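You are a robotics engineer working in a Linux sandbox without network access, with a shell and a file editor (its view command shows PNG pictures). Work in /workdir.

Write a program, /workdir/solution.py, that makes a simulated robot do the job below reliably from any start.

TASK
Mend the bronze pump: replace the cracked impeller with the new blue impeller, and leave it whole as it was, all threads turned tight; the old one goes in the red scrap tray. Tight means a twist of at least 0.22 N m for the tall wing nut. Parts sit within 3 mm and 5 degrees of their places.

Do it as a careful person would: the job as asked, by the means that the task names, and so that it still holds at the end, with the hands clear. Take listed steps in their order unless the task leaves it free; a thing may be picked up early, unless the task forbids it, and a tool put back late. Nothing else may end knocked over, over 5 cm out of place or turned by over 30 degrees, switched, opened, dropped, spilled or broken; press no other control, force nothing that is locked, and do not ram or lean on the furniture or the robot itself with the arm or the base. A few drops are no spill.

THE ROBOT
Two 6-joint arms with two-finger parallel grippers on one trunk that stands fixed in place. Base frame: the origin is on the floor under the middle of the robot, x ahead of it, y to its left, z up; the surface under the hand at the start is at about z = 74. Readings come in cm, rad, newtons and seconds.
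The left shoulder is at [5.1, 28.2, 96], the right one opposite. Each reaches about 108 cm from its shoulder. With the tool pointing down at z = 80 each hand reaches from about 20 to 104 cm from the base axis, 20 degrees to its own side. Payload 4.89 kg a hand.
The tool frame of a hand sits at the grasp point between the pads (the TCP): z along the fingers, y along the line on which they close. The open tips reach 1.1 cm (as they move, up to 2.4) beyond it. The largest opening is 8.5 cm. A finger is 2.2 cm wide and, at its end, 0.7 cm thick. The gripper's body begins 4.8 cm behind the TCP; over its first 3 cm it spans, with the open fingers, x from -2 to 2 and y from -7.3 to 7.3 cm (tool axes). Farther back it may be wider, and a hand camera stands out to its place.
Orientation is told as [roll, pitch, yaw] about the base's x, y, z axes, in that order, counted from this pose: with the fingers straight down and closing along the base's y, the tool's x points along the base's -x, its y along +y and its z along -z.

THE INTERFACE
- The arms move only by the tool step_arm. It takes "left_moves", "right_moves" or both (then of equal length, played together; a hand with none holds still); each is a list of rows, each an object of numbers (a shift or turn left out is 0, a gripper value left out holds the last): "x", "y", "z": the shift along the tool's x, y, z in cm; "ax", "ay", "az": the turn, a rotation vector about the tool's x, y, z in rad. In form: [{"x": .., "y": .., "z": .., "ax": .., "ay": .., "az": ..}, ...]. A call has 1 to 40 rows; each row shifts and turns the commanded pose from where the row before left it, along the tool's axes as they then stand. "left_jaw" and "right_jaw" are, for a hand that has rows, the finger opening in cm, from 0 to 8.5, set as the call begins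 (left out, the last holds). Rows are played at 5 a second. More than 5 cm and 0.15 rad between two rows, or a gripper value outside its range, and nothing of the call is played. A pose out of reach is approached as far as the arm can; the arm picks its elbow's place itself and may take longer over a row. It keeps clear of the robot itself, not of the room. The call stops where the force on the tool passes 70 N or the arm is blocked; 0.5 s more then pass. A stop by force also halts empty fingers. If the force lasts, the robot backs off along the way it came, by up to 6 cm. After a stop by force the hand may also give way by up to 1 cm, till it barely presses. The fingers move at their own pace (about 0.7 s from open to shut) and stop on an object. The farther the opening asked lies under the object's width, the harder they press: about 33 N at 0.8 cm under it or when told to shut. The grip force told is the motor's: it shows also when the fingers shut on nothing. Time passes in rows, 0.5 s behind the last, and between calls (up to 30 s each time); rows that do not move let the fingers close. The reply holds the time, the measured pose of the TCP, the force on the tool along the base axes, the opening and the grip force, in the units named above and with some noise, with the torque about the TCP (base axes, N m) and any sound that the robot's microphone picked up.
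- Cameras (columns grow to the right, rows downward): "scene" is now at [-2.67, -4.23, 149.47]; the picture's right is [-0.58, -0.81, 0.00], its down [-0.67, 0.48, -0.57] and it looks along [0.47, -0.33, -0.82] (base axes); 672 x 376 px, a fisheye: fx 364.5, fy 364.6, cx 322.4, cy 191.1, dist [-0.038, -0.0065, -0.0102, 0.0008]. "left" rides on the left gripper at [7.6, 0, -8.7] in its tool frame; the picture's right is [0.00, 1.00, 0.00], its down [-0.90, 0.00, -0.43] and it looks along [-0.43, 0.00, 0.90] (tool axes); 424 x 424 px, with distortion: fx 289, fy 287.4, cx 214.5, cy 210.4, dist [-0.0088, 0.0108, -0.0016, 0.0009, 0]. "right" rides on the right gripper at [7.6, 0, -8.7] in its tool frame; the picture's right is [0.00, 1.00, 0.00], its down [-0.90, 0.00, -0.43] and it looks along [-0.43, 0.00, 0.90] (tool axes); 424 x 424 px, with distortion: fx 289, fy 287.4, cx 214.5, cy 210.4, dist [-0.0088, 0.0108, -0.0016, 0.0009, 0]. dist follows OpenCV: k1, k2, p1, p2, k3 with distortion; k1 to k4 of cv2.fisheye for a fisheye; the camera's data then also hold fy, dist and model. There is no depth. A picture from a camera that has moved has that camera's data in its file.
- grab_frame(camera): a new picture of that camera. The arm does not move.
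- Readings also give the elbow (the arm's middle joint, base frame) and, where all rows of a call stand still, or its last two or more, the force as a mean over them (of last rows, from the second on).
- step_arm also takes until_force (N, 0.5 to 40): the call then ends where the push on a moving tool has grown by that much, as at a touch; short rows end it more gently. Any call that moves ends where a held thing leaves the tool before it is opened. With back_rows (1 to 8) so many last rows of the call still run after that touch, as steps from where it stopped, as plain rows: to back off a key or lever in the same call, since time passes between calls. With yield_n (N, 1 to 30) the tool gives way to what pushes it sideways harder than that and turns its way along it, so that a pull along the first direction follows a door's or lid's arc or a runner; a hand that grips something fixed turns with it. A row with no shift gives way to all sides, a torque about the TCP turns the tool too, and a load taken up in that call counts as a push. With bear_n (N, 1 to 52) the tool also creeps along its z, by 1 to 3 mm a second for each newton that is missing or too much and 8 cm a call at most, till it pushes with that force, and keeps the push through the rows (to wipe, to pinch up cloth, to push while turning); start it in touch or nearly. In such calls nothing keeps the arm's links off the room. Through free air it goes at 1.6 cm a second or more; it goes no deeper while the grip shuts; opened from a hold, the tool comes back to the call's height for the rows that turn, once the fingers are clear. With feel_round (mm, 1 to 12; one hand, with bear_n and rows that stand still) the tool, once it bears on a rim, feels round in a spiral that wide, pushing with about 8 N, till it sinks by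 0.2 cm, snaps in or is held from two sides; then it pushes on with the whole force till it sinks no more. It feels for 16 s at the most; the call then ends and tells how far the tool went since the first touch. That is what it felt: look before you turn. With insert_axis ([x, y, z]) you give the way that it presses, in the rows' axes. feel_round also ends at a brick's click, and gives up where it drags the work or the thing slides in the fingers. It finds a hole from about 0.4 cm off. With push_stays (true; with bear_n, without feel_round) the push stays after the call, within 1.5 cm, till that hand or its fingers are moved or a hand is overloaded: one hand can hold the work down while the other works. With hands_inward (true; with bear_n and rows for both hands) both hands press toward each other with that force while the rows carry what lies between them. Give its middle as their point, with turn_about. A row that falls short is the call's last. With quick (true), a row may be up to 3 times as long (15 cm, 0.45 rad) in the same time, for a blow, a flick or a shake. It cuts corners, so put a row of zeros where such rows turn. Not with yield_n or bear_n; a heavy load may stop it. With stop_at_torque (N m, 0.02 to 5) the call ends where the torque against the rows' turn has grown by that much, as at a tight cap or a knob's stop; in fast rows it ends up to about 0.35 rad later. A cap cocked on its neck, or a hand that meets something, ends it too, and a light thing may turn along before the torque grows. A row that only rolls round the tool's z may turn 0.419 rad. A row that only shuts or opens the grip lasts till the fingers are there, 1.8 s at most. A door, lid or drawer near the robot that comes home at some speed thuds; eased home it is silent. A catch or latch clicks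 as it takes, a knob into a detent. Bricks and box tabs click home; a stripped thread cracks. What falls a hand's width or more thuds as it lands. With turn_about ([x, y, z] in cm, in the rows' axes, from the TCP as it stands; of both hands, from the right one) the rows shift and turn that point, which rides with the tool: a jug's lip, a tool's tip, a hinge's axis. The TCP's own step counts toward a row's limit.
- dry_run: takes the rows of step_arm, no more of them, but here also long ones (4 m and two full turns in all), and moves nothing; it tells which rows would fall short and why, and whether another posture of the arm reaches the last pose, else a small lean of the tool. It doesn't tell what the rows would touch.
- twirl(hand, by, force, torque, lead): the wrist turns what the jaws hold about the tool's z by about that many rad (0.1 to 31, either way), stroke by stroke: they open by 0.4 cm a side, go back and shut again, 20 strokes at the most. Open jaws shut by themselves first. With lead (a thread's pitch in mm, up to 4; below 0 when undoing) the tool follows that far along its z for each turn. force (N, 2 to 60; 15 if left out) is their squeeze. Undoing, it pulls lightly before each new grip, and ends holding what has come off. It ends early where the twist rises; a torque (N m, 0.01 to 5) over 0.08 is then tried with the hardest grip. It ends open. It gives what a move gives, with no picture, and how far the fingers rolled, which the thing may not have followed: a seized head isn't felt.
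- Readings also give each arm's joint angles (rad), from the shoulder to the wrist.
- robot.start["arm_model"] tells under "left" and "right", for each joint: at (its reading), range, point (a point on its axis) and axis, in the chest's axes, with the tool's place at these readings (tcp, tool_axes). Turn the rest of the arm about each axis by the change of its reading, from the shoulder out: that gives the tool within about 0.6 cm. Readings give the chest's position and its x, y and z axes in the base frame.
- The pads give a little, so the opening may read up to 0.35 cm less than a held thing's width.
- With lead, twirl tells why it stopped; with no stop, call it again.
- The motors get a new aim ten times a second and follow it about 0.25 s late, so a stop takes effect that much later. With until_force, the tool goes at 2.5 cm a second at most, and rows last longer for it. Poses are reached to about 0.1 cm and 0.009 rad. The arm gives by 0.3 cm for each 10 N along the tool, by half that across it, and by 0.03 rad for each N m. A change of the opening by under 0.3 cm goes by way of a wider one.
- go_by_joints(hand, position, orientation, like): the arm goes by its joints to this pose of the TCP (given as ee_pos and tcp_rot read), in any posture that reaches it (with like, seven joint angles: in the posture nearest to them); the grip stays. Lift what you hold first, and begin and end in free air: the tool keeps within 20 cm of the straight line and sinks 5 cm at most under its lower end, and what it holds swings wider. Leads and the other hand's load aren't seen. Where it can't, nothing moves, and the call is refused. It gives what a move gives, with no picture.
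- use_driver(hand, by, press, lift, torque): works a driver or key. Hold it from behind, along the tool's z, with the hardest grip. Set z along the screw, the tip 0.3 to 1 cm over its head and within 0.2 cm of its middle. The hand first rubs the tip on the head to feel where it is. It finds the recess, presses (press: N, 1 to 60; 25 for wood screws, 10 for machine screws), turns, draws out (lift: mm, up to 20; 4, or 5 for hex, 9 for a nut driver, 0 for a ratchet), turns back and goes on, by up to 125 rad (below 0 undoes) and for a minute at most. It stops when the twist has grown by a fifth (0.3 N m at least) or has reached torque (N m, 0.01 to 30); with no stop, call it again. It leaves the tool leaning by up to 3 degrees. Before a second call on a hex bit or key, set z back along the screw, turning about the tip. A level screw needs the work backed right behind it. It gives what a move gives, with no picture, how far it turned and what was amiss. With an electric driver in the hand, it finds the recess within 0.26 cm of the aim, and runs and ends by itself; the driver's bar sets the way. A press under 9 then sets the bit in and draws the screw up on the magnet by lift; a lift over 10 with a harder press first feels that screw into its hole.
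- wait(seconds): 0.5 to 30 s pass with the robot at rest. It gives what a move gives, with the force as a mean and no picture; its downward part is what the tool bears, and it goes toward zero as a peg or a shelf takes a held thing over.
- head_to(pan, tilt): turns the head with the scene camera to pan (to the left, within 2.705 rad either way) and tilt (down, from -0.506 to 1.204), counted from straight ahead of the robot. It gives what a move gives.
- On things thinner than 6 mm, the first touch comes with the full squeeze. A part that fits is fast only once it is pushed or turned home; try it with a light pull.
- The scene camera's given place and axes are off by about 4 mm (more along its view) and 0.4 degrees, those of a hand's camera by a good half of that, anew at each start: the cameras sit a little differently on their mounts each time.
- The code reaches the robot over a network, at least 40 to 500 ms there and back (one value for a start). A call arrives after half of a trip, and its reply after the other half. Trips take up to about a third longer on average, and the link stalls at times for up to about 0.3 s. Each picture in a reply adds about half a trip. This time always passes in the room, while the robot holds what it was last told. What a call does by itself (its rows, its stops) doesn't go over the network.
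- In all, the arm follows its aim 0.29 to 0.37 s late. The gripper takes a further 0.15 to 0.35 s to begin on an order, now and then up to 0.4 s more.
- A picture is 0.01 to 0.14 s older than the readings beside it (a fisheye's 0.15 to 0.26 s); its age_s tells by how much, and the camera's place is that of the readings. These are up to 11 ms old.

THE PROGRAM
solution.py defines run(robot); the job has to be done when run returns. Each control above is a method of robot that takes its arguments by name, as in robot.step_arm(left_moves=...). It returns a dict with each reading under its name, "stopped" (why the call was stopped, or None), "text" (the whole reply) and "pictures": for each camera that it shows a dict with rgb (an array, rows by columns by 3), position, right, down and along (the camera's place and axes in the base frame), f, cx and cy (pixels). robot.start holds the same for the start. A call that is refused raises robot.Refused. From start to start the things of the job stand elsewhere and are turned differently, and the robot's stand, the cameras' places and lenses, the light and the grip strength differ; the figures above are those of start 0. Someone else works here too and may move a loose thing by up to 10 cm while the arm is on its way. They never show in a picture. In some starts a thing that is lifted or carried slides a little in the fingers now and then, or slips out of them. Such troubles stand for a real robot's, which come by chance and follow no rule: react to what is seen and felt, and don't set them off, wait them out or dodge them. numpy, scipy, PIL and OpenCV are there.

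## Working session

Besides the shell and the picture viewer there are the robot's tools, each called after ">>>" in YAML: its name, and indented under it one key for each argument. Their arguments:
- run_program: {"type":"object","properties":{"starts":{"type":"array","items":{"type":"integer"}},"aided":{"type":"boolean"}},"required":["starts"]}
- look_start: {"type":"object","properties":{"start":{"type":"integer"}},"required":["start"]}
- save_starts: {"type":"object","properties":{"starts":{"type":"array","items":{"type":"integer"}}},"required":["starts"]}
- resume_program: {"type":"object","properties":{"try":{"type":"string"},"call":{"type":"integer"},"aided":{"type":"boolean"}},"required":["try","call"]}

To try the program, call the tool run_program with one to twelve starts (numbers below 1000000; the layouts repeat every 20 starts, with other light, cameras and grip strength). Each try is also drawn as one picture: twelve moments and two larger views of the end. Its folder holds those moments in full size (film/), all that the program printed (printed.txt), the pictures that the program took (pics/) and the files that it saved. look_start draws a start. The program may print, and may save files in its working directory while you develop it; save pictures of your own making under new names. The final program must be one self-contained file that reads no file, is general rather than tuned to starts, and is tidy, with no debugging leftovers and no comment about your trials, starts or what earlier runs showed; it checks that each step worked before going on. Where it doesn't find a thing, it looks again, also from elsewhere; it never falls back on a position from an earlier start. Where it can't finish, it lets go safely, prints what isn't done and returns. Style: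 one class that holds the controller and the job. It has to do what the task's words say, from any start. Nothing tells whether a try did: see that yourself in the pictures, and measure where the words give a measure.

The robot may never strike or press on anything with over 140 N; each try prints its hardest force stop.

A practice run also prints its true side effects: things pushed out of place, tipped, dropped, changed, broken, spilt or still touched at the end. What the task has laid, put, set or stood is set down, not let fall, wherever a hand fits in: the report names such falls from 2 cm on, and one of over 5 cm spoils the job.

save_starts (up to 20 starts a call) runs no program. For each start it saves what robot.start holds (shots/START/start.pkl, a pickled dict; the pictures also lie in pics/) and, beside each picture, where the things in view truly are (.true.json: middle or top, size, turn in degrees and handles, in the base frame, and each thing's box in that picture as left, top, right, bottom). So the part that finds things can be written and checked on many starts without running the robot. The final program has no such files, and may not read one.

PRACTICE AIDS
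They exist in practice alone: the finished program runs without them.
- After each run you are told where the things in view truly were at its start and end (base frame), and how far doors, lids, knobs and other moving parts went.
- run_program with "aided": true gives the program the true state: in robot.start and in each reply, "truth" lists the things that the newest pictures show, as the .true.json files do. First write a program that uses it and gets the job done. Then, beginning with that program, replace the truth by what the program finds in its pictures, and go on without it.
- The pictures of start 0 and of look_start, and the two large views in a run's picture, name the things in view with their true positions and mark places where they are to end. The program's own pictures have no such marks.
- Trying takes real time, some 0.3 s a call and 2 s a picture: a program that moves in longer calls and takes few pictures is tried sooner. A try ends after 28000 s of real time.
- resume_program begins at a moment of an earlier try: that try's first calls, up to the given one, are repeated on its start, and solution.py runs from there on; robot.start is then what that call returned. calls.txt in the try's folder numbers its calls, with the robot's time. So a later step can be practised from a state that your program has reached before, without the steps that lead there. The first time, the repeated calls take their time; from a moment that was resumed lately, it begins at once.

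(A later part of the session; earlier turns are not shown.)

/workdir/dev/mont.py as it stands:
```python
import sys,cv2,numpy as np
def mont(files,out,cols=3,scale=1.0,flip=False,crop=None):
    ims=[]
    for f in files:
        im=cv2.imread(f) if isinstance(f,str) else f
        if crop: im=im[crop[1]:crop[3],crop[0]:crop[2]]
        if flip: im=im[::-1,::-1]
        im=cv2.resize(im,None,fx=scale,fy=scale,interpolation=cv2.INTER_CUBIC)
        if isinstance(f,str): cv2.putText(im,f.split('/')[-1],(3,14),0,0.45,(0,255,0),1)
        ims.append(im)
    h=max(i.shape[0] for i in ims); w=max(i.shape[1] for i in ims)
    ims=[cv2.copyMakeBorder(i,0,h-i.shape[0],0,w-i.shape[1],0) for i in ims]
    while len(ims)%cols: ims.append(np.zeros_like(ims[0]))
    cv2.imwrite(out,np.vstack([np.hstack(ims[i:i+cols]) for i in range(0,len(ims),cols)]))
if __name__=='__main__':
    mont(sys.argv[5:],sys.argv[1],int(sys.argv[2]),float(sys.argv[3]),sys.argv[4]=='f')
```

>>> run_program:
  starts: [1,2,3,4,5,6,7,8,9,10,11,12]
  aided: true

```text
start 1: the program ran to its end; ended at 34 s after 18 calls; force stops 0; side effects: none; picture: runs/011_start1/film.png
truly, at the start (base frame, cm): blue impeller middle [50.9, -7.5, 75.8], turned -139.0 degrees; brass cover middle [61.7, 14.0, 81.5], turned -90.0 degrees; tall wing nut middle [61.7, 18.6, 82.5], turned -90.0 degrees; tall wing nut middle [61.7, 9.4, 82.5], turned -90.0 degrees; red scrap tray top [62.7, -13.5, 74.4], turned -90.0 degrees; red scrap tray middle [62.7, -13.5, 75.6], turned -90.0 degrees; blue towel middle [62.7, -32.8, 75.5], its own corners [[64.5, -26.0, 74.2], [67.7, -33.8, 74.1], [61.1, -41.6, 74.1], [50.4, -35.2, 74.1]], 27% lying open; bronze pump body middle [61.7, 14.0, 78.0], turned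 -90.0 degrees; leaflet middle [91.7, 2.6, 87.3], turned -91.0 degrees
truly, at the end (base frame, cm): blue impeller middle [44.9, 5.0, 75.8], turned -139.0 degrees; brass cover middle [61.7, 14.0, 81.5], turned -90.0 degrees; tall wing nut middle [61.7, 9.4, 82.5], turned -90.0 degrees; red scrap tray top [62.7, -13.5, 74.4], turned -90.0 degrees; bronze pump body middle [61.7, 14.0, 78.0], turned -90.0 degrees; red scrap tray middle [62.7, -13.5, 75.6], turned -90.0 degrees; red wiper middle [69.0, -55.8, 75.5], its own corners [[63.2, -46.5, 74.1], [63.8, -55.7, 74.1], [75.8, -60.0, 74.1], [70.8, -49.1, 74.3]], 27% lying open; blue towel middle [62.7, -32.8, 75.5], its own corners [[64.5, -26.0, 74.2], [67.7, -33.8, 74.1], [61.1, -41.6, 74.1], [50.4, -35.2, 74.1]], 27% lying open
at88 [50.9, -7.5, 75.8]
at79 [50.9, -7.5, 75.8]
grip t 9.5 p [51.0, -7.53, 79.02] r [0.0, 0.002, 0.0] F [-0.2, -0.9, -0.5] M [0.0, -0.01, -0.03] w 2.16 g 35.5 stop None
held 9.5 w 2.16 35.5 ([-0.1, 0.03, -3.22], [50.9, -7.5, 75.8], -139.0, 0) None []
up 10.9 w 2.16 35.9 ([-0.13, -0.03, -3.27], [50.7, -7.4, 78.7], -139.0, 0) None []
up 12.4 w 2.16 36.0 ([-0.07, 0.03, -3.2], [50.8, -7.5, 84.8], -139.0, 0) None []
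mv 15.5 w 2.16 35.5 ([-0.08, 0.03, -3.22], [44.9, 15.0, 84.8], -139.0, 0) None []
mv 17.4 w 2.16 35.7 ([-0.07, 0.04, -3.19], [44.7, 25.1, 85.0], -139.0, 1) None []
mv 19.0 w 2.16 36.0 ([-0.11, -0.03, -3.2], [45.1, 24.9, 78.7], -139.0, 0) None []
mv 21.7 w 2.16 35.6 ([-0.08, -0.06, -3.23], [44.9, 5.1, 78.7], -139.0, 0) None []
mv 24.6 w 2.16 35.3 ([-0.14, 0.03, -3.2], [44.8, 24.9, 84.8], -139.0, 0) None []
mv 27.6 w 2.16 35.7 ([-0.13, 0.01, -3.23], [45.1, 5.0, 84.8], -139.0, 0) None []
down 31.4 w 2.16 35.7 ([-0.12, 0.02, -3.22], [44.9, 5.0, 75.8], -139.0, 0) stopped in row 9 (left hand): the force on the tool changed by as much as was asked; the commanded pose now lies on the row's line, as far along as the tool got []

start 2: the program ran to its end; ended at 43 s after 22 calls; force stops 1, the hardest at 70 N; side effects: none; picture: runs/011_start2/film.png
truly, at the start (base frame, cm): blue impeller middle [77.5, 11.1, 75.8], turned 87.0 degrees; brass cover middle [66.7, 14.0, 81.5], turned -90.0 degrees; tall wing nut middle [66.7, 18.6, 82.5], turned -90.0 degrees; tall wing nut middle [66.7, 9.4, 82.5], turned -90.0 degrees; red scrap tray top [67.7, -13.5, 74.4], turned -90.0 degrees; bronze pump body middle [66.7, 14.0, 78.0], turned -90.0 degrees; red scrap tray middle [67.7, -13.5, 75.6], turned -90.0 degrees; blue towel middle [67.7, -32.8, 75.5], its own corners [[69.5, -26.0, 74.2], [72.7, -33.8, 74.1], [66.1, -41.6, 74.1], [55.4, -35.2, 74.1]], 27% lying open
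truly, at the end (base frame, cm): blue impeller middle [56.8, -5.7, 75.8], turned 18.0 degrees; brass cover middle [66.7, 14.0, 81.5], turned -90.0 degrees; red scrap tray top [67.7, -13.5, 74.4], turned -90.0 degrees; bronze pump body middle [66.7, 14.0, 78.0], turned -90.0 degrees; red scrap tray middle [67.7, -13.5, 75.6], turned -90.0 degrees; red wiper middle [74.0, -55.8, 75.5], its own corners [[68.2, -46.5, 74.1], [68.8, -55.7, 74.1], [80.8, -60.0, 74.1], [75.8, -49.1, 74.3]], 27% lying open; blue towel middle [67.7, -32.8, 75.5], its own corners [[69.5, -26.0, 74.2], [72.7, -33.8, 74.1], [66.1, -41.6, 74.1], [55.4, -35.2, 74.1]], 27% lying open
at88 [77.5, 11.1, 75.8]
at79 [77.3, 2.3, 75.8]
at88 [77.3, 2.3, 75.8]
at79 [77.3, 2.3, 75.8]
grip t 14.0 p [77.61, 2.16, 78.99] r [-0.002, 0.002, 0.0] F [0.4, 0.0, 0.7] M [-0.01, 0.01, -0.02] w 2.11 g 36.6 stop None
held 14.0 w 2.11 36.6 ([-0.31, 0.04, -3.19], [77.3, 2.2, 75.8], 77.0, 0) None ['stops so far: 1, the hardest at 70 N']
up 15.7 w 2.11 37.5 ([-0.37, -0.04, -3.16], [76.8, 2.3, 78.8], 77.0, 0) None ['stops so far: 1, the hardest at 70 N']
up 17.4 w 2.11 37.1 ([-0.28, -0.04, -3.16], [77.0, 2.3, 84.8], 77.0, 0) None ['stops so far: 1, the hardest at 70 N']
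mv 20.2 w 0.53 0.0 ([-4.81, -14.3, -11.76], [57.0, -5.8, 76.2], 19.0, 8) stopped in row 11 (left hand): the held thing left the tool; the commanded pose is now the measured one ['stops so far: 1, the hardest at 70 N']
mv 23.5 w 0.53 0.1 ([11.59, -30.64, -12.14], [56.8, -5.7, 75.8], 18.0, 0) None ['stops so far: 1, the hardest at 70 N']
mv 25.0 w 0.53 0.2 ([11.87, -30.77, -6.39], [56.8, -5.7, 75.8], 18.0, 0) None ['stops so far: 1, the hardest at 70 N']
mv 28.0 w 0.53 0.1 ([11.77, -10.65, -6.08], [56.8, -5.7, 75.8], 18.0, 0) None ['stops so far: 1, the hardest at 70 N']
mv 31.1 w 0.53 0.0 ([11.9, -30.75, -12.35], [56.8, -5.7, 75.8], 18.0, 0) None ['stops so far: 1, the hardest at 70 N']
mv 34.1 w 0.53 0.1 ([11.63, -10.56, -12.13], [56.8, -5.7, 75.8], 18.0, 0) None ['stops so far: 1, the hardest at 70 N']
down 39.6 w 0.53 0.0 ([11.96, -10.62, -2.32], [56.8, -5.7, 75.8], 18.0, 0) None ['stops so far: 1, the hardest at 70 N']

start 3: the program ran to its end; ended at 40 s after 18 calls; force stops 0; side effects: none; picture: runs/011_start3/film.png
truly, at the start (base frame, cm): blue impeller middle [68.2, -5.8, 75.8], turned -75.0 degrees; brass cover middle [71.7, 9.0, 81.5], turned -90.0 degrees; tall wing nut middle [71.7, 13.6, 82.5], turned -90.0 degrees; tall wing nut middle [71.7, 4.4, 82.5], turned -90.0 degrees; red scrap tray top [72.7, -18.5, 74.4], turned -90.0 degrees; blue towel middle [72.7, -37.8, 75.5], its own corners [[74.5, -31.0, 74.2], [77.7, -38.8, 74.1], [71.1, -46.6, 74.1], [60.4, -40.2, 74.1]], 27% lying open; red scrap tray middle [72.7, -18.5, 75.6], turned -90.0 degrees; bronze pump body middle [71.7, 9.0, 78.0], turned -90.0 degrees; red wiper middle [79.0, -60.8, 75.5], its own corners [[73.2, -51.5, 74.1], [73.8, -60.7, 74.1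], [85.8, -65.0, 74.1], [80.8, -54.1, 74.3]], 27% lying open
truly, at the end (base frame, cm): blue impeller middle [68.5, -5.1, 75.8], turned -85.0 degrees; red scrap tray top [72.7, -18.5, 74.4], turned -90.0 degrees; bronze pump body middle [71.7, 9.0, 78.0], turned -90.0 degrees; red scrap tray middle [72.7, -18.5, 75.6], turned -90.0 degrees; blue towel middle [72.7, -37.8, 75.5], its own corners [[74.5, -31.0, 74.2], [77.7, -38.8, 74.1], [71.1, -46.6, 74.1], [60.4, -40.2, 74.1]], 27% lying open; red wiper middle [79.0, -60.8, 75.5], its own corners [[73.2, -51.5, 74.1], [73.8, -60.7, 74.1], [85.8, -65.0, 74.1], [80.8, -54.1, 74.3]], 27% lying open
at88 [68.2, -5.8, 75.8]
at79 [68.2, -5.8, 75.8]
grip t 10.0 p [68.25, -5.83, 78.76] r [-0.007, -0.002, 0.001] F [0.1, 0.8, 0.9] M [0.01, 0.0, -0.02] w 2.11 g 42.8 stop None
held 10.0 w 2.11 42.8 ([-0.05, 0.03, -2.96], [68.2, -5.8, 75.8], -75.0, 0) None []
up 11.8 w 0.5 0.1 ([0.33, 0.74, -6.22], [68.5, -5.1, 75.8], -85.0, 0) None []
up 12.9 w 0.5 0.1 ([0.29, 0.71, -6.14], [68.5, -5.1, 75.8], -85.0, 0) stopped in row 1 (left hand): the held thing left the tool; the commanded pose is now the measured one []
mv 17.1 w 0.5 0.0 ([23.43, -20.14, -12.25], [68.5, -5.1, 75.8], -85.0, 0) None []
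mv 19.2 w 0.5 0.0 ([23.56, -30.12, -12.21], [68.5, -5.1, 75.8], -85.0, 0) None []
mv 21.0 w 0.5 0.1 ([23.55, -29.97, -6.18], [68.5, -5.1, 75.8], -85.0, 0) None []
mv 24.0 w 0.5 0.0 ([23.6, -10.15, -6.22], [68.5, -5.1, 75.8], -85.0, 0) None []
mv 27.2 w 0.5 0.0 ([23.41, -30.09, -12.01], [68.5, -5.1, 75.8], -85.0, 0) None []
mv 30.2 w 0.5 0.0 ([23.61, -10.04, -12.17], [68.5, -5.1, 75.8], -85.0, 0) None []
down 36.2 w 0.5 0.1 ([23.55, -10.25, -2.23], [68.5, -5.1, 75.8], -85.0, 0) None []

start 4: the program ran to its end; ended at 33 s after 18 calls; force stops 0; side effects: none; picture: runs/011_start4/film.png
truly, at the start (base frame, cm): blue impeller middle [46.7, -1.8, 75.8], turned 120.0 degrees; brass cover middle [66.7, 9.0, 81.5], turned -90.0 degrees; tall wing nut middle [66.7, 13.6, 82.5], turned -90.0 degrees; tall wing nut middle [66.7, 4.4, 82.5], turned -90.0 degrees; red scrap tray top [67.7, -18.5, 74.4], turned -90.0 degrees; red scrap tray middle [67.7, -18.5, 75.6], turned -90.0 degrees; blue towel middle [67.7, -37.8, 75.5], its own corners [[69.5, -31.0, 74.2], [72.7, -38.8, 74.1], [66.1, -46.6, 74.1], [55.4, -40.2, 74.1]], 27% lying open; bronze pump body middle [66.7, 9.0, 78.0], turned -90.0 degrees
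truly, at the end (base frame, cm): blue impeller middle [44.8, 4.9, 75.8], turned 127.0 degrees; red scrap tray top [67.7, -18.5, 74.4], turned -90.0 degrees; bronze pump body middle [66.7, 9.0, 78.0], turned -90.0 degrees; red scrap tray middle [67.7, -18.5, 75.6], turned -90.0 degrees; blue towel middle [67.7, -37.8, 75.5], its own corners [[69.5, -31.0, 74.2], [72.7, -38.8, 74.1], [66.1, -46.6, 74.1], [55.4, -40.2, 74.1]], 27% lying open; red wiper middle [74.0, -60.8, 75.5], its own corners [[68.2, -51.5, 74.1], [68.8, -60.7, 74.1], [80.8, -65.0, 74.1], [75.8, -54.1, 74.3]], 27% lying open
at88 [46.7, -1.8, 75.8]
at79 [46.7, -1.8, 75.8]
grip t 8.2 p [46.79, -1.94, 78.74] r [-0.005, -0.003, 0.0] F [0.6, -0.9, 1.7] M [-0.01, -0.02, 0.0] w 2.19 g 34.2 stop None
held 8.2 w 2.19 34.2 ([-0.09, 0.04, -2.94], [46.7, -1.9, 75.8], 120.0, 0) None []
up 9.7 w 2.19 33.8 ([-0.06, -0.01, -2.99], [46.7, -1.8, 78.9], 120.0, 1) None []
up 11.3 w 2.19 33.9 ([-0.03, -0.01, -2.99], [46.5, -2.0, 84.9], 120.0, 0) None []
mv 13.8 w 2.19 33.6 ([-0.1, -0.01, -2.93], [45.0, 15.3, 85.1], 120.0, 0) None []
mv 15.5 w 2.19 33.9 ([-0.02, 0.0, -2.94], [45.0, 24.8, 85.0], 120.0, 0) None []
mv 16.8 w 2.19 33.7 ([0.0, 0.01, -2.92], [45.1, 25.0, 79.1], 120.0, 0) None []
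mv 19.6 w 2.16 34.0 ([-0.11, -0.02, -2.99], [44.8, 5.0, 79.2], 127.0, 0) None []
mv 22.5 w 2.16 33.7 ([-0.04, -0.01, -2.96], [44.9, 25.0, 84.9], 127.0, 0) None []
mv 25.4 w 2.16 33.7 ([-0.1, 0.02, -2.95], [45.0, 4.9, 85.3], 127.0, 0) None []
down 29.5 w 2.16 33.7 ([-0.06, -0.04, -2.99], [44.8, 4.9, 75.8], 127.0, 0) stopped in row 10 (left hand): the force on the tool changed by as much as was asked; the commanded pose now lies on the row's line, as far along as the tool got []

start 5: the program ran to its end; ended at 34 s after 18 calls; force stops 0; side effects: none; picture: runs/011_start5/film.png
truly, at the start (base frame, cm): blue impeller middle [64.8, -1.7, 75.8], turned -176.0 degrees; brass cover middle [56.7, 14.0, 81.5], turned -90.0 degrees; tall wing nut middle [56.7, 18.6, 82.5], turned -90.0 degrees; tall wing nut middle [56.7, 9.4, 82.5], turned -90.0 degrees; red scrap tray top [57.7, -13.5, 74.4], turned -90.0 degrees; red scrap tray middle [57.7, -13.5, 75.6], turned -90.0 degrees; bronze pump body middle [56.7, 14.0, 78.0], turned -90.0 degrees; blue towel middle [57.7, -32.8, 75.5], its own corners [[59.5, -26.0, 74.2], [62.7, -33.8, 74.1], [56.1, -41.6, 74.1], [45.4, -35.2, 74.1]], 27% lying open; leaflet middle [85.2, 25.9, 87.3], turned -84.0 degrees
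truly, at the end (base frame, cm): blue impeller middle [64.7, -1.7, 75.8], turned -157.0 degrees; brass cover middle [56.7, 14.0, 81.5], turned -90.0 degrees; tall wing nut middle [56.7, 18.6, 82.5], turned -90.0 degrees; red scrap tray top [57.7, -13.5, 74.4], turned -90.0 degrees; bronze pump body middle [56.7, 14.0, 78.0], turned -90.0 degrees; red scrap tray middle [57.7, -13.5, 75.6], turned -90.0 degrees; red wiper middle [64.0, -55.8, 75.5], its own corners [[58.2, -46.5, 74.1], [58.8, -55.7, 74.1], [70.8, -60.0, 74.1], [65.8, -49.1, 74.3]], 27% lying open; blue towel middle [57.7, -32.8, 75.5], its own corners [[59.5, -26.0, 74.2], [62.7, -33.8, 74.1], [56.1, -41.6, 74.1], [45.4, -35.2, 74.1]], 27% lying open; yellow duster middle [78.4, -58.5, 75.4], its own corners [[79.2, -47.3, 74.1], [76.0, -55.6, 74.0], [75.2, -70.1, 74.1], [86.7, -58.3, 74.1]], 31% lying open; leaflet middle [85.2, 25.9, 87.3], turned -84.0 degrees
at88 [64.8, -1.7, 75.8]
at79 [64.8, -1.7, 75.8]
grip t 8.3 p [64.9, -1.77, 79.0] r [0.0, 0.0, 0.0] F [-0.1, -0.3, 0.5] M [0.03, 0.02, -0.01] w 2.21 g 33.0 stop None
held 8.3 w 2.21 33.0 ([-0.1, -0.03, -3.2], [64.8, -1.8, 75.8], -176.0, 0) None []
up 9.8 w 2.21 33.1 ([0.01, 0.03, -3.14], [64.7, -1.7, 79.0], -176.0, 0) None []
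up 11.1 w 0.55 0.2 ([-0.09, 0.03, -12.09], [64.7, -1.7, 75.9], -157.0, 0) None []
mv 12.1 w 0.52 0.1 ([0.58, -0.65, -12.08], [64.7, -1.7, 75.8], -157.0, 0) stopped in row 3 (left hand): the held thing left the tool; the commanded pose is now the measured one []
mv 16.2 w 0.52 0.0 ([19.68, -26.62, -12.08], [64.7, -1.7, 75.8], -157.0, 0) None []
mv 17.6 w 0.52 0.0 ([19.59, -26.68, -6.42], [64.7, -1.7, 75.8], -157.0, 0) None []
mv 20.3 w 0.52 0.0 ([19.91, -6.62, -6.11], [64.7, -1.7, 75.8], -157.0, 0) None []
mv 23.2 w 0.52 0.1 ([19.5, -26.89, -12.18], [64.7, -1.7, 75.8], -157.0, 0) None []
mv 26.1 w 0.52 0.0 ([19.75, -6.57, -12.14], [64.7, -1.7, 75.8], -157.0, 0) None []
down 30.8 w 0.52 0.0 ([19.82, -6.53, -2.13], [64.7, -1.7, 75.8], -157.0, 0) None []

start 6: the program ran to its end; ended at 41 s after 18 calls; force stops 0; side effects: none; picture: runs/011_start6/film.png
truly, at the start (base frame, cm): blue impeller middle [77.8, -16.1, 75.8], turned 22.0 degrees; brass cover middle [71.7, -1.0, 81.5], turned -90.0 degrees; tall wing nut middle [71.7, 3.6, 82.5], turned -90.0 degrees; red scrap tray top [72.7, -28.5, 74.4], turned -90.0 degrees; blue towel middle [72.7, -47.8, 75.5], its own corners [[74.5, -41.0, 74.2], [77.7, -48.8, 74.1], [71.1, -56.6, 74.1], [60.4, -50.2, 74.1]], 27% lying open; red scrap tray middle [72.7, -28.5, 75.6], turned -90.0 degrees; bronze pump body middle [71.7, -1.0, 78.0], turned -90.0 degrees; red wiper middle [79.0, -70.8, 75.5], its own corners [[73.2, -61.5, 74.1], [73.8, -70.7, 74.1], [85.8, -75.0, 74.1], [80.8, -64.1, 74.3]], 27% lying open
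truly, at the end (base frame, cm): blue impeller middle [45.2, 4.9, 75.8], turned 20.0 degrees; brass cover middle [70.3, 1.3, 81.5], turned -102.0 degrees; red scrap tray top [72.7, -28.5, 74.4], turned -90.0 degrees; bronze pump body middle [70.3, 1.3, 78.0], turned -102.0 degrees; blue towel middle [72.7, -47.8, 75.5], its own corners [[74.5, -41.0, 74.2], [77.7, -48.8, 74.1], [71.1, -56.6, 74.1], [60.4, -50.2, 74.1]], 27% lying open; red scrap tray middle [72.7, -28.5, 75.6], turned -90.0 degrees
at88 [77.8, -16.1, 75.8]
at79 [77.8, -16.1, 75.8]
grip t 10.2 p [77.65, -16.32, 79.01] r [-0.002, -0.002, 0.0] F [-0.1, -0.5, 0.7] M [0.04, -0.01, 0.0] w 2.15 g 29.7 stop None
held 10.2 w 2.15 29.7 ([0.15, 0.02, -3.21], [77.8, -16.3, 75.8], 21.0, 0) None []
up 12.0 w 2.15 29.4 ([0.17, 0.0, -3.19], [77.9, -15.9, 78.7], 21.0, 0) None []
up 13.2 w 2.15 29.9 ([0.18, -0.01, -3.18], [77.9, -15.9, 78.7], 21.0, 0) None []
mv 18.8 w 2.15 29.5 ([0.19, 0.02, -3.25], [45.4, 14.9, 84.8], 20.0, 0) None []
mv 21.0 w 2.15 29.5 ([0.2, 0.05, -3.18], [45.1, 25.0, 84.9], 20.0, 0) None []
mv 22.9 w 2.15 29.5 ([0.13, -0.03, -3.14], [45.0, 25.3, 78.8], 20.0, 0) None []
mv 26.1 w 2.15 30.0 ([0.17, 0.03, -3.19], [45.2, 4.7, 78.5], 20.0, 0) None []
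mv 29.3 w 2.15 29.5 ([0.14, -0.02, -3.22], [45.0, 25.0, 84.9], 20.0, 0) None []
mv 32.5 w 2.15 29.9 ([0.14, -0.08, -3.21], [45.1, 5.1, 84.9], 20.0, 0) None []
down 37.3 w 2.15 30.3 ([0.14, 0.06, -3.22], [45.2, 4.9, 75.8], 20.0, 0) stopped in row 9 (left hand): the force on the tool changed by as much as was asked; the commanded pose now lies on the row's line, as far along as the tool got []

start 7: the program ran to its end; ended at 35 s after 18 calls; force stops 0; side effects: none; picture: runs/011_start7/film.png
truly, at the start (base frame, cm): blue impeller middle [55.0, -4.4, 75.8], turned 84.0 degrees; brass cover middle [66.7, 4.0, 81.5], turned -90.0 degrees; tall wing nut middle [66.7, 8.6, 82.5], turned -90.0 degrees; red scrap tray top [67.7, -23.5, 74.4], turned -90.0 degrees; red scrap tray middle [67.7, -23.5, 75.6], turned -90.0 degrees; blue towel middle [67.7, -42.8, 75.5], its own corners [[69.5, -36.0, 74.2], [72.7, -43.8, 74.1], [66.1, -51.6, 74.1], [55.4, -45.2, 74.1]], 27% lying open; bronze pump body middle [66.7, 4.0, 78.0], turned -90.0 degrees; leaflet middle [85.8, 12.5, 87.3], turned -91.0 degrees
truly, at the end (base frame, cm): blue impeller middle [45.0, 5.0, 75.8], turned 84.0 degrees; brass cover middle [66.7, 4.0, 81.5], turned -90.0 degrees; red scrap tray top [67.7, -23.5, 74.4], turned -90.0 degrees; bronze pump body middle [66.7, 4.0, 78.0], turned -90.0 degrees; blue towel middle [67.7, -42.8, 75.5], its own corners [[69.5, -36.0, 74.2], [72.7, -43.8, 74.1], [66.1, -51.6, 74.1], [55.4, -45.2, 74.1]], 27% lying open; red scrap tray middle [67.7, -23.5, 75.6], turned -90.0 degrees; leaflet middle [85.8, 12.5, 87.3], turned -91.0 degrees; red wiper middle [74.0, -65.8, 75.5], its own corners [[68.2, -56.5, 74.1], [68.8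, -65.7, 74.1], [80.8, -70.0, 74.1], [75.8, -59.1, 74.3]], 27% lying open
at88 [55.0, -4.4, 75.8]
at79 [55.0, -4.4, 75.8]
grip t 9.2 p [55.06, -4.48, 79.03] r [-0.002, -0.002, 0.0] F [0.0, -0.2, 0.2] M [-0.02, 0.01, 0.04] w 2.17 g 32.5 stop None
held 9.2 w 2.17 32.5 ([-0.06, -0.02, -3.23], [55.0, -4.5, 75.8], 84.0, 0) None []
up 10.6 w 2.17 31.5 ([-0.15, -0.05, -3.25], [54.8, -4.4, 78.7], 84.0, 0) None []
up 12.2 w 2.17 31.6 ([-0.04, -0.03, -3.17], [55.0, -4.3, 84.8], 84.0, 0) None []
mv 15.2 w 2.17 32.0 ([-0.07, 0.05, -3.19], [44.8, 15.0, 84.8], 84.0, 0) None []
mv 17.2 w 2.17 31.6 ([-0.12, 0.0, -3.24], [45.0, 25.0, 84.9], 84.0, 0) None []
mv 18.8 w 2.17 31.7 ([-0.07, 0.05, -3.2], [44.9, 25.1, 78.7], 84.0, 1) None []
mv 21.8 w 2.17 31.9 ([-0.07, 0.02, -3.26], [44.8, 5.0, 78.7], 84.0, 0) None []
mv 24.8 w 2.17 31.8 ([-0.08, -0.01, -3.2], [45.1, 25.0, 85.0], 84.0, 0) None []
mv 27.8 w 2.17 32.0 ([-0.03, 0.01, -3.2], [44.9, 5.0, 84.8], 84.0, 0) None []
down 31.9 w 2.17 31.7 ([-0.05, -0.02, -3.23], [45.0, 5.0, 75.8], 84.0, 0) stopped in row 9 (left hand): the force on the tool changed by as much as was asked; the commanded pose now lies on the row's line, as far along as the tool got []

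start 8: the program ran to its end; ended at 36 s after 18 calls; force stops 0; side effects: none; picture: runs/011_start8/film.png
truly, at the start (base frame, cm): blue impeller middle [55.6, 0.3, 75.8], turned -67.0 degrees; brass cover middle [66.7, 9.0, 81.5], turned -90.0 degrees; tall wing nut middle [66.7, 13.6, 82.5], turned -90.0 degrees; tall wing nut middle [66.7, 4.4, 82.5], turned -90.0 degrees; red scrap tray top [67.7, -18.5, 74.4], turned -90.0 degrees; red scrap tray middle [67.7, -18.5, 75.6], turned -90.0 degrees; blue towel middle [67.7, -37.8, 75.5], its own corners [[69.5, -31.0, 74.2], [72.7, -38.8, 74.1], [66.1, -46.6, 74.1], [55.4, -40.2, 74.1]], 27% lying open; bronze pump body middle [66.7, 9.0, 78.0], turned -90.0 degrees; leaflet middle [92.8, 15.0, 87.3], turned -92.0 degrees
truly, at the end (base frame, cm): blue impeller middle [45.0, 4.9, 75.8], turned -68.0 degrees; brass cover middle [66.7, 9.0, 81.5], turned -90.0 degrees; tall wing nut middle [66.7, 4.4, 82.5], turned -90.0 degrees; red scrap tray top [67.7, -18.5, 74.4], turned -90.0 degrees; bronze pump body middle [66.7, 9.0, 78.0], turned -90.0 degrees; red scrap tray middle [67.7, -18.5, 75.6], turned -90.0 degrees; blue towel middle [67.7, -37.8, 75.5], its own corners [[69.5, -31.0, 74.2], [72.7, -38.8, 74.1], [66.1, -46.6, 74.1], [55.4, -40.2, 74.1]], 27% lying open; red wiper middle [74.0, -60.8, 75.5], its own corners [[68.2, -51.5, 74.1], [68.8, -60.7, 74.1], [80.8, -65.0, 74.1], [75.8, -54.1, 74.3]], 27% lying open
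at88 [55.6, 0.3, 75.8]
at79 [55.6, 0.3, 75.8]
grip t 9.5 p [55.58, 0.31, 78.8] r [0.0, -0.003, 0.002] F [0.1, 0.6, 0.4] M [0.02, 0.0, 0.0] w 2.17 g 44.6 stop None
held 9.5 w 2.17 44.6 ([0.02, -0.01, -3.0], [55.6, 0.3, 75.8], -67.0, 0) None []
up 11.1 w 2.17 44.9 ([-0.05, -0.04, -3.04], [55.6, 0.3, 78.8], -68.0, 1) None []
up 12.7 w 2.17 45.0 ([-0.02, 0.01, -3.02], [55.6, 0.5, 85.1], -68.0, 0) None []
mv 15.3 w 2.17 44.8 ([-0.02, -0.04, -2.96], [44.8, 14.8, 84.9], -68.0, 0) None []
mv 17.3 w 2.17 45.1 ([0.02, 0.0, -2.95], [45.0, 25.0, 85.1], -68.0, 0) None []
mv 19.0 w 2.17 44.5 ([0.05, 0.0, -3.02], [45.3, 25.0, 78.9], -68.0, 0) None []
mv 22.0 w 2.17 44.6 ([0.02, -0.02, -3.01], [44.9, 4.9, 79.0], -68.0, 0) None []
mv 25.0 w 2.17 45.0 ([0.01, 0.02, -3.03], [44.9, 25.1, 84.9], -68.0, 0) None []
mv 28.0 w 2.17 44.4 ([0.07, 0.01, -2.99], [45.2, 5.0, 85.2], -68.0, 0) None []
down 32.3 w 2.17 44.8 ([0.04, -0.01, -3.01], [45.0, 4.9, 75.8], -68.0, 1) stopped in row 10 (left hand): the force on the tool changed by as much as was asked; the commanded pose now lies on the row's line, as far along as the tool got []

start 9: the program ran to its end; ended at 37 s after 18 calls; force stops 0; side effects: none; picture: runs/011_start9/film.png
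truly, at the start (base frame, cm): blue impeller middle [51.0, -6.6, 75.8], turned 136.0 degrees; brass cover middle [71.7, 4.0, 81.5], turned -90.0 degrees; tall wing nut middle [71.7, 8.6, 82.5], turned -90.0 degrees; tall wing nut middle [71.7, -0.6, 82.5], turned -90.0 degrees; red scrap tray top [76.0, -14.6, 74.4], turned 34.0 degrees; bronze pump body middle [71.7, 4.0, 78.0], turned -90.0 degrees; red scrap tray middle [76.0, -14.6, 75.6], turned 34.0 degrees; blue towel middle [72.7, -42.8, 75.5], its own corners [[74.5, -36.0, 74.2], [77.7, -43.8, 74.1], [71.1, -51.6, 74.1], [60.4, -45.2, 74.1]], 27% lying open
truly, at the end (base frame, cm): blue impeller middle [44.9, 5.0, 75.8], turned 136.0 degrees; brass cover middle [71.7, 4.0, 81.5], turned -90.0 degrees; red scrap tray top [76.0, -14.6, 74.4], turned 34.0 degrees; bronze pump body middle [71.7, 4.0, 78.0], turned -90.0 degrees; blue towel middle [72.7, -42.8, 75.5], its own corners [[74.5, -36.0, 74.2], [77.7, -43.8, 74.1], [71.1, -51.6, 74.1], [60.4, -45.2, 74.1]], 27% lying open; red scrap tray middle [76.0, -14.6, 75.6], turned 34.0 degrees; red wiper middle [79.0, -65.8, 75.5], its own corners [[73.2, -56.5, 74.1], [73.8, -65.7, 74.1], [85.8, -70.0, 74.1], [80.8, -59.1, 74.3]], 27% lying open
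at88 [51.0, -6.6, 75.8]
at79 [51.0, -6.6, 75.8]
grip t 9.8 p [51.16, -6.77, 78.91] r [-0.005, -0.004, 0.0] F [-0.6, -0.6, 1.1] M [-0.01, 0.01, -0.01] w 2.15 g 38.3 stop None
held 9.8 w 2.15 38.3 ([-0.16, -0.03, -3.11], [51.0, -6.8, 75.8], 136.0, 0) None []
up 11.5 w 2.15 36.7 ([-0.2, 0.03, -3.09], [50.9, -6.5, 78.9], 136.0, 1) None []
up 13.2 w 2.15 38.1 ([-0.16, -0.01, -3.15], [50.9, -6.5, 84.8], 136.0, 1) None []
mv 16.4 w 2.15 37.7 ([-0.18, -0.01, -3.06], [44.6, 14.9, 84.9], 136.0, 0) None []
mv 18.5 w 2.15 37.8 ([-0.12, 0.01, -3.08], [44.8, 24.9, 84.8], 136.0, 0) None []
mv 20.0 w 2.15 38.0 ([-0.13, -0.01, -3.1], [45.0, 25.2, 78.9], 136.0, 0) None []
mv 23.1 w 2.15 38.2 ([-0.12, 0.01, -3.08], [44.8, 4.8, 78.9], 136.0, 0) None []
mv 26.1 w 2.15 37.7 ([-0.13, 0.01, -3.07], [45.0, 25.1, 84.9], 136.0, 0) None []
mv 29.2 w 2.15 37.9 ([-0.15, -0.05, -3.1], [44.9, 4.9, 85.0], 136.0, 1) None []
down 33.7 w 2.15 38.1 ([-0.17, 0.01, -3.13], [44.9, 5.0, 75.8], 136.0, 0) stopped in row 10 (left hand): the force on the tool changed by as much as was asked; the commanded pose now lies on the row's line, as far along as the tool got []

start 10: the program ran to its end; ended at 38 s after 18 calls; force stops 0; side effects: none; picture: runs/011_start10/film.png
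truly, at the start (base frame, cm): blue impeller middle [66.5, -1.2, 75.8], turned -44.0 degrees; brass cover middle [66.7, 14.0, 81.5], turned -90.0 degrees; tall wing nut middle [66.7, 18.6, 82.5], turned -90.0 degrees; tall wing nut middle [66.7, 9.4, 82.5], turned -90.0 degrees; red scrap tray top [67.7, -13.5, 74.4], turned -90.0 degrees; red scrap tray middle [67.7, -13.5, 75.6], turned -90.0 degrees; bronze pump body middle [66.7, 14.0, 78.0], turned -90.0 degrees; blue towel middle [67.7, -32.8, 75.5], its own corners [[69.5, -26.0, 74.2], [72.7, -33.8, 74.1], [66.1, -41.6, 74.1], [55.4, -35.2, 74.1]], 27% lying open; leaflet middle [95.5, 24.2, 87.3], turned -91.0 degrees
truly, at the end (base frame, cm): blue impeller middle [45.1, 5.0, 75.8], turned -44.0 degrees; brass cover middle [66.7, 14.0, 81.5], turned -90.0 degrees; red scrap tray top [67.7, -13.5, 74.4], turned -90.0 degrees; bronze pump body middle [66.7, 14.0, 78.0], turned -90.0 degrees; red scrap tray middle [67.7, -13.5, 75.6], turned -90.0 degrees; blue towel middle [67.7, -32.8, 75.5], its own corners [[69.5, -26.0, 74.2], [72.7, -33.8, 74.1], [66.1, -41.6, 74.1], [55.4, -35.2, 74.1]], 27% lying open; red wiper middle [74.0, -55.8, 75.5], its own corners [[68.2, -46.5, 74.1], [68.8, -55.7, 74.1], [80.8, -60.0, 74.1], [75.8, -49.1, 74.3]], 27% lying open
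at88 [66.5, -1.2, 75.8]
at79 [66.5, -1.2, 75.8]
grip t 11.2 p [66.5, -1.18, 78.97] r [0.007, 0.003, 0.002] F [1.6, -0.2, -0.5] M [0.04, -0.04, -0.02] w 2.1 g 42.1 stop None
held 11.2 w 2.1 42.1 ([0.0, -0.02, -3.17], [66.5, -1.2, 75.8], -44.0, 0) None []
up 12.8 w 2.1 42.0 ([0.02, 0.0, -3.15], [66.4, -1.1, 78.9], -44.0, 1) None []
up 14.2 w 2.1 41.3 ([0.0, -0.07, -3.21], [66.5, -1.2, 84.8], -44.0, 1) None []
mv 17.8 w 2.1 41.8 ([-0.01, 0.0, -3.17], [45.0, 15.0, 84.8], -44.0, 0) None []
mv 19.8 w 2.1 42.1 ([0.02, -0.02, -3.14], [45.0, 25.0, 84.8], -44.0, 1) None []
mv 21.2 w 2.1 41.7 ([-0.01, 0.0, -3.19], [44.9, 25.0, 78.8], -44.0, 0) None []
mv 24.2 w 2.1 41.7 ([0.0, -0.02, -3.18], [45.0, 4.9, 78.8], -44.0, 0) None []
mv 27.2 w 2.1 41.7 ([-0.05, -0.01, -3.16], [45.0, 25.0, 84.9], -44.0, 1) None []
mv 30.2 w 2.1 42.4 ([-0.07, 0.0, -3.22], [44.9, 5.0, 84.7], -44.0, 0) None []
down 34.4 w 2.1 42.1 ([0.06, -0.06, -3.21], [45.1, 5.0, 75.8], -44.0, 0) stopped in row 9 (left hand): the force on the tool changed by as much as was asked; the commanded pose now lies on the row's line, as far along as the tool got []

start 11: the program ran to its end; ended at 35 s after 18 calls; force stops 0; side effects: none; picture: runs/011_start11/film.png
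truly, at the start (base frame, cm): blue impeller middle [70.6, 5.4, 75.8], turned -66.0 degrees; brass cover middle [66.7, 19.0, 81.5], turned -90.0 degrees; tall wing nut middle [66.7, 23.6, 82.5], turned -90.0 degrees; tall wing nut middle [66.7, 14.4, 82.5], turned -90.0 degrees; red scrap tray top [55.8, -1.2, 74.4], turned -110.0 degrees; blue towel middle [67.7, -27.8, 75.5], its own corners [[69.5, -21.0, 74.2], [72.7, -28.8, 74.1], [66.1, -36.6, 74.1], [55.4, -30.2, 74.1]], 27% lying open; red scrap tray middle [55.8, -1.2, 75.6], turned -110.0 degrees; bronze pump body middle [66.7, 19.0, 78.0], turned -90.0 degrees
truly, at the end (base frame, cm): blue impeller middle [45.0, 5.2, 75.8], turned -66.0 degrees; brass cover middle [66.7, 19.0, 81.5], turned -90.0 degrees; red scrap tray top [55.8, -1.2, 74.4], turned -110.0 degrees; red scrap tray middle [55.8, -1.2, 75.6], turned -110.0 degrees; bronze pump body middle [66.7, 19.0, 78.0], turned -90.0 degrees; red wiper middle [74.0, -50.8, 75.5], its own corners [[68.2, -41.5, 74.1], [68.8, -50.7, 74.1], [80.8, -55.0, 74.1], [75.8, -44.1, 74.3]], 27% lying open; blue towel middle [67.7, -27.8, 75.5], its own corners [[69.5, -21.0, 74.2], [72.7, -28.8, 74.1], [66.1, -36.6, 74.1], [55.4, -30.2, 74.1]], 27% lying open
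at88 [70.6, 5.4, 75.8]
at79 [70.6, 5.4, 75.8]
grip t 9.1 p [70.67, 5.3, 78.97] r [-0.001, 0.0, 0.002] F [-0.1, -0.2, 0.4] M [-0.04, -0.03, 0.02] w 2.22 g 33.9 stop None
held 9.1 w 2.22 33.9 ([-0.07, 0.0, -3.17], [70.6, 5.3, 75.8], -66.0, 0) None []
up 10.6 w 2.22 33.9 ([-0.05, -0.03, -3.12], [70.5, 5.5, 78.8], -66.0, 0) None []
up 12.2 w 2.22 33.8 ([-0.12, 0.02, -3.12], [70.5, 5.2, 84.8], -66.0, 0) None []
mv 15.7 w 2.22 34.0 ([-0.07, 0.04, -3.19], [44.9, 15.1, 84.9], -66.0, 0) None []
mv 17.4 w 2.22 33.9 ([-0.07, -0.05, -3.11], [44.8, 24.8, 85.1], -66.0, 0) None []
mv 18.9 w 2.22 34.1 ([-0.03, 0.0, -3.19], [44.9, 25.1, 78.6], -66.0, 0) None []
mv 21.8 w 2.22 33.7 ([-0.11, -0.03, -3.15], [44.8, 4.9, 78.9], -66.0, 0) None []
mv 24.6 w 2.22 33.8 ([-0.16, 0.02, -3.12], [45.1, 25.0, 84.8], -66.0, 0) None []
mv 27.4 w 2.22 34.0 ([-0.09, 0.03, -3.11], [44.9, 4.9, 84.9], -66.0, 0) None []
down 31.6 w 2.22 34.2 ([-0.1, -0.01, -3.14], [45.0, 5.2, 75.8], -66.0, 0) stopped in row 11 (left hand): the force on the tool changed by as much as was asked; the commanded pose now lies on the row's line, as far along as the tool got []

start 12: the program ran to its end; ended at 31 s after 18 calls; force stops 0; side effects: none; picture: runs/011_start12/film.png
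truly, at the start (base frame, cm): blue impeller middle [44.9, 4.9, 75.8], turned 139.0 degrees; brass cover middle [61.7, 9.0, 81.5], turned -90.0 degrees; tall wing nut middle [61.7, 13.6, 82.5], turned -90.0 degrees; tall wing nut middle [61.7, 4.4, 82.5], turned -90.0 degrees; red scrap tray top [66.2, -11.0, 74.4], turned 43.0 degrees; red scrap tray middle [66.2, -11.0, 75.6], turned 43.0 degrees; blue towel middle [62.7, -37.8, 75.5], its own corners [[64.5, -31.0, 74.2], [67.7, -38.8, 74.1], [61.1, -46.6, 74.1], [50.4, -40.2, 74.1]], 27% lying open; bronze pump body middle [61.7, 9.0, 78.0], turned -90.0 degrees; leaflet middle [88.4, 4.4, 87.3], turned -86.0 degrees
truly, at the end (base frame, cm): blue impeller middle [45.1, 4.9, 75.8], turned 138.0 degrees; brass cover middle [61.7, 9.0, 81.5], turned -90.0 degrees; tall wing nut middle [61.7, 13.6, 82.5], turned -90.0 degrees; tall wing nut middle [61.7, 4.4, 82.5], turned -90.0 degrees; red scrap tray top [66.2, -11.0, 74.4], turned 43.0 degrees; bronze pump body middle [61.7, 9.0, 78.0], turned -90.0 degrees; red scrap tray middle [66.2, -11.0, 75.6], turned 43.0 degrees; blue towel middle [62.7, -37.8, 75.5], its own corners [[64.5, -31.0, 74.2], [67.7, -38.8, 74.1], [61.1, -46.6, 74.1], [50.4, -40.2, 74.1]], 27% lying open; red wiper middle [69.0, -60.8, 75.5], its own corners [[63.2, -51.5, 74.1], [63.8, -60.7, 74.1], [75.8, -65.0, 74.1], [70.8, -54.1, 74.3]], 27% lying open; leaflet middle [88.4, 4.4, 87.3], turned -86.0 degrees
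at88 [44.9, 4.9, 75.8]
at79 [44.9, 4.9, 75.8]
grip t 7.9 p [44.8, 4.85, 78.93] r [-0.002, -0.003, 0.002] F [-0.1, 0.5, 0.1] M [0.02, 0.01, 0.0] w 2.17 g 31.1 stop None
held 7.9 w 2.17 31.1 ([0.1, -0.05, -3.13], [44.9, 4.8, 75.8], 139.0, 0) None []
up 9.4 w 2.17 30.5 ([0.04, -0.01, -3.13], [44.9, 4.9, 78.9], 139.0, 0) None []
up 10.8 w 2.17 30.9 ([0.03, -0.02, -3.1], [45.0, 5.1, 85.0], 139.0, 0) None []
mv 12.4 w 2.17 31.0 ([0.05, -0.02, -3.16], [45.1, 15.0, 84.7], 139.0, 0) None []
mv 14.1 w 2.17 30.8 ([0.0, -0.02, -3.05], [45.1, 24.8, 85.1], 139.0, 0) None []
mv 15.5 w 2.17 30.9 ([0.03, 0.04, -3.11], [45.0, 25.2, 78.7], 139.0, 0) None []
mv 18.4 w 2.17 30.7 ([0.0, 0.03, -3.13], [44.7, 5.0, 78.8], 138.0, 1) None []
mv 21.2 w 2.17 31.1 ([0.12, 0.02, -3.15], [45.1, 25.1, 84.9], 139.0, 0) None []
mv 24.1 w 2.17 30.7 ([0.03, -0.06, -3.09], [44.9, 4.8, 84.9], 139.0, 0) None []
down 28.0 w 2.17 30.9 ([0.06, 0.03, -3.14], [45.1, 4.9, 75.8], 139.0, 0) stopped in row 10 (left hand): the force on the tool changed by as much as was asked; the commanded pose now lies on the row's line, as far along as the tool got []
```

```bash
cd /workdir; ls runs
```

```text
002_start0
003_start0
004_start0
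005_start0
006_start0
007_start0
008_start0
009_start0
010_start0
011_start1
011_start10
011_start11
011_start12
011_start2
011_start3
011_start4
011_start5
011_start6
011_start7
011_start8
011_start9
```

```bash
cd /workdir; ls runs/011_start2/film; cat runs/011_start2/calls.txt | head -8; python3 - <<'EOF'
import sys; sys.path.insert(0,'dev')
from mont import mont
import cv2
def c(f,x,y,r=60):
    im=cv2.imread(f); return im[max(0,y-r):y+r,max(0,x-r):x+r]
mont([c('runs/002_start0/pics/030_left.png',212,192),c('runs/002_start0/pics/025_left.png',298,202),c('runs/002_start0/pics/012_left.png',282,60),
c('runs/007_start0/pics/138_left.png',212,330),c('runs/002_start0/pics/037_left.png',214,214),c('runs/002_start0/pics/040_left.png',214,170),
c('runs/002_start0/pics/030_left.png',108,175),c('runs/008_start0/pics/204_left.png',212,200),c('runs/007_start0/pics/154_left.png',120,240)],'pics/m1.png',3,3.6)
EOF
```

```text
00_0s.png
01_5s.png
02_5s.png
03_10s.png
04_16s.png
05_24s.png
06_24s.png
07_31s.png
08_36s.png
09_41s.png
10_41s.png
11_43s.png
1 2.2 s step_arm
2 4.9 s step_arm
3 5.1 s grab_frame
4 7.0 s step_arm
5 8.5 s step_arm
6 9.9 s step_arm
7 10.2 s grab_frame
8 11.8 s step_arm
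```

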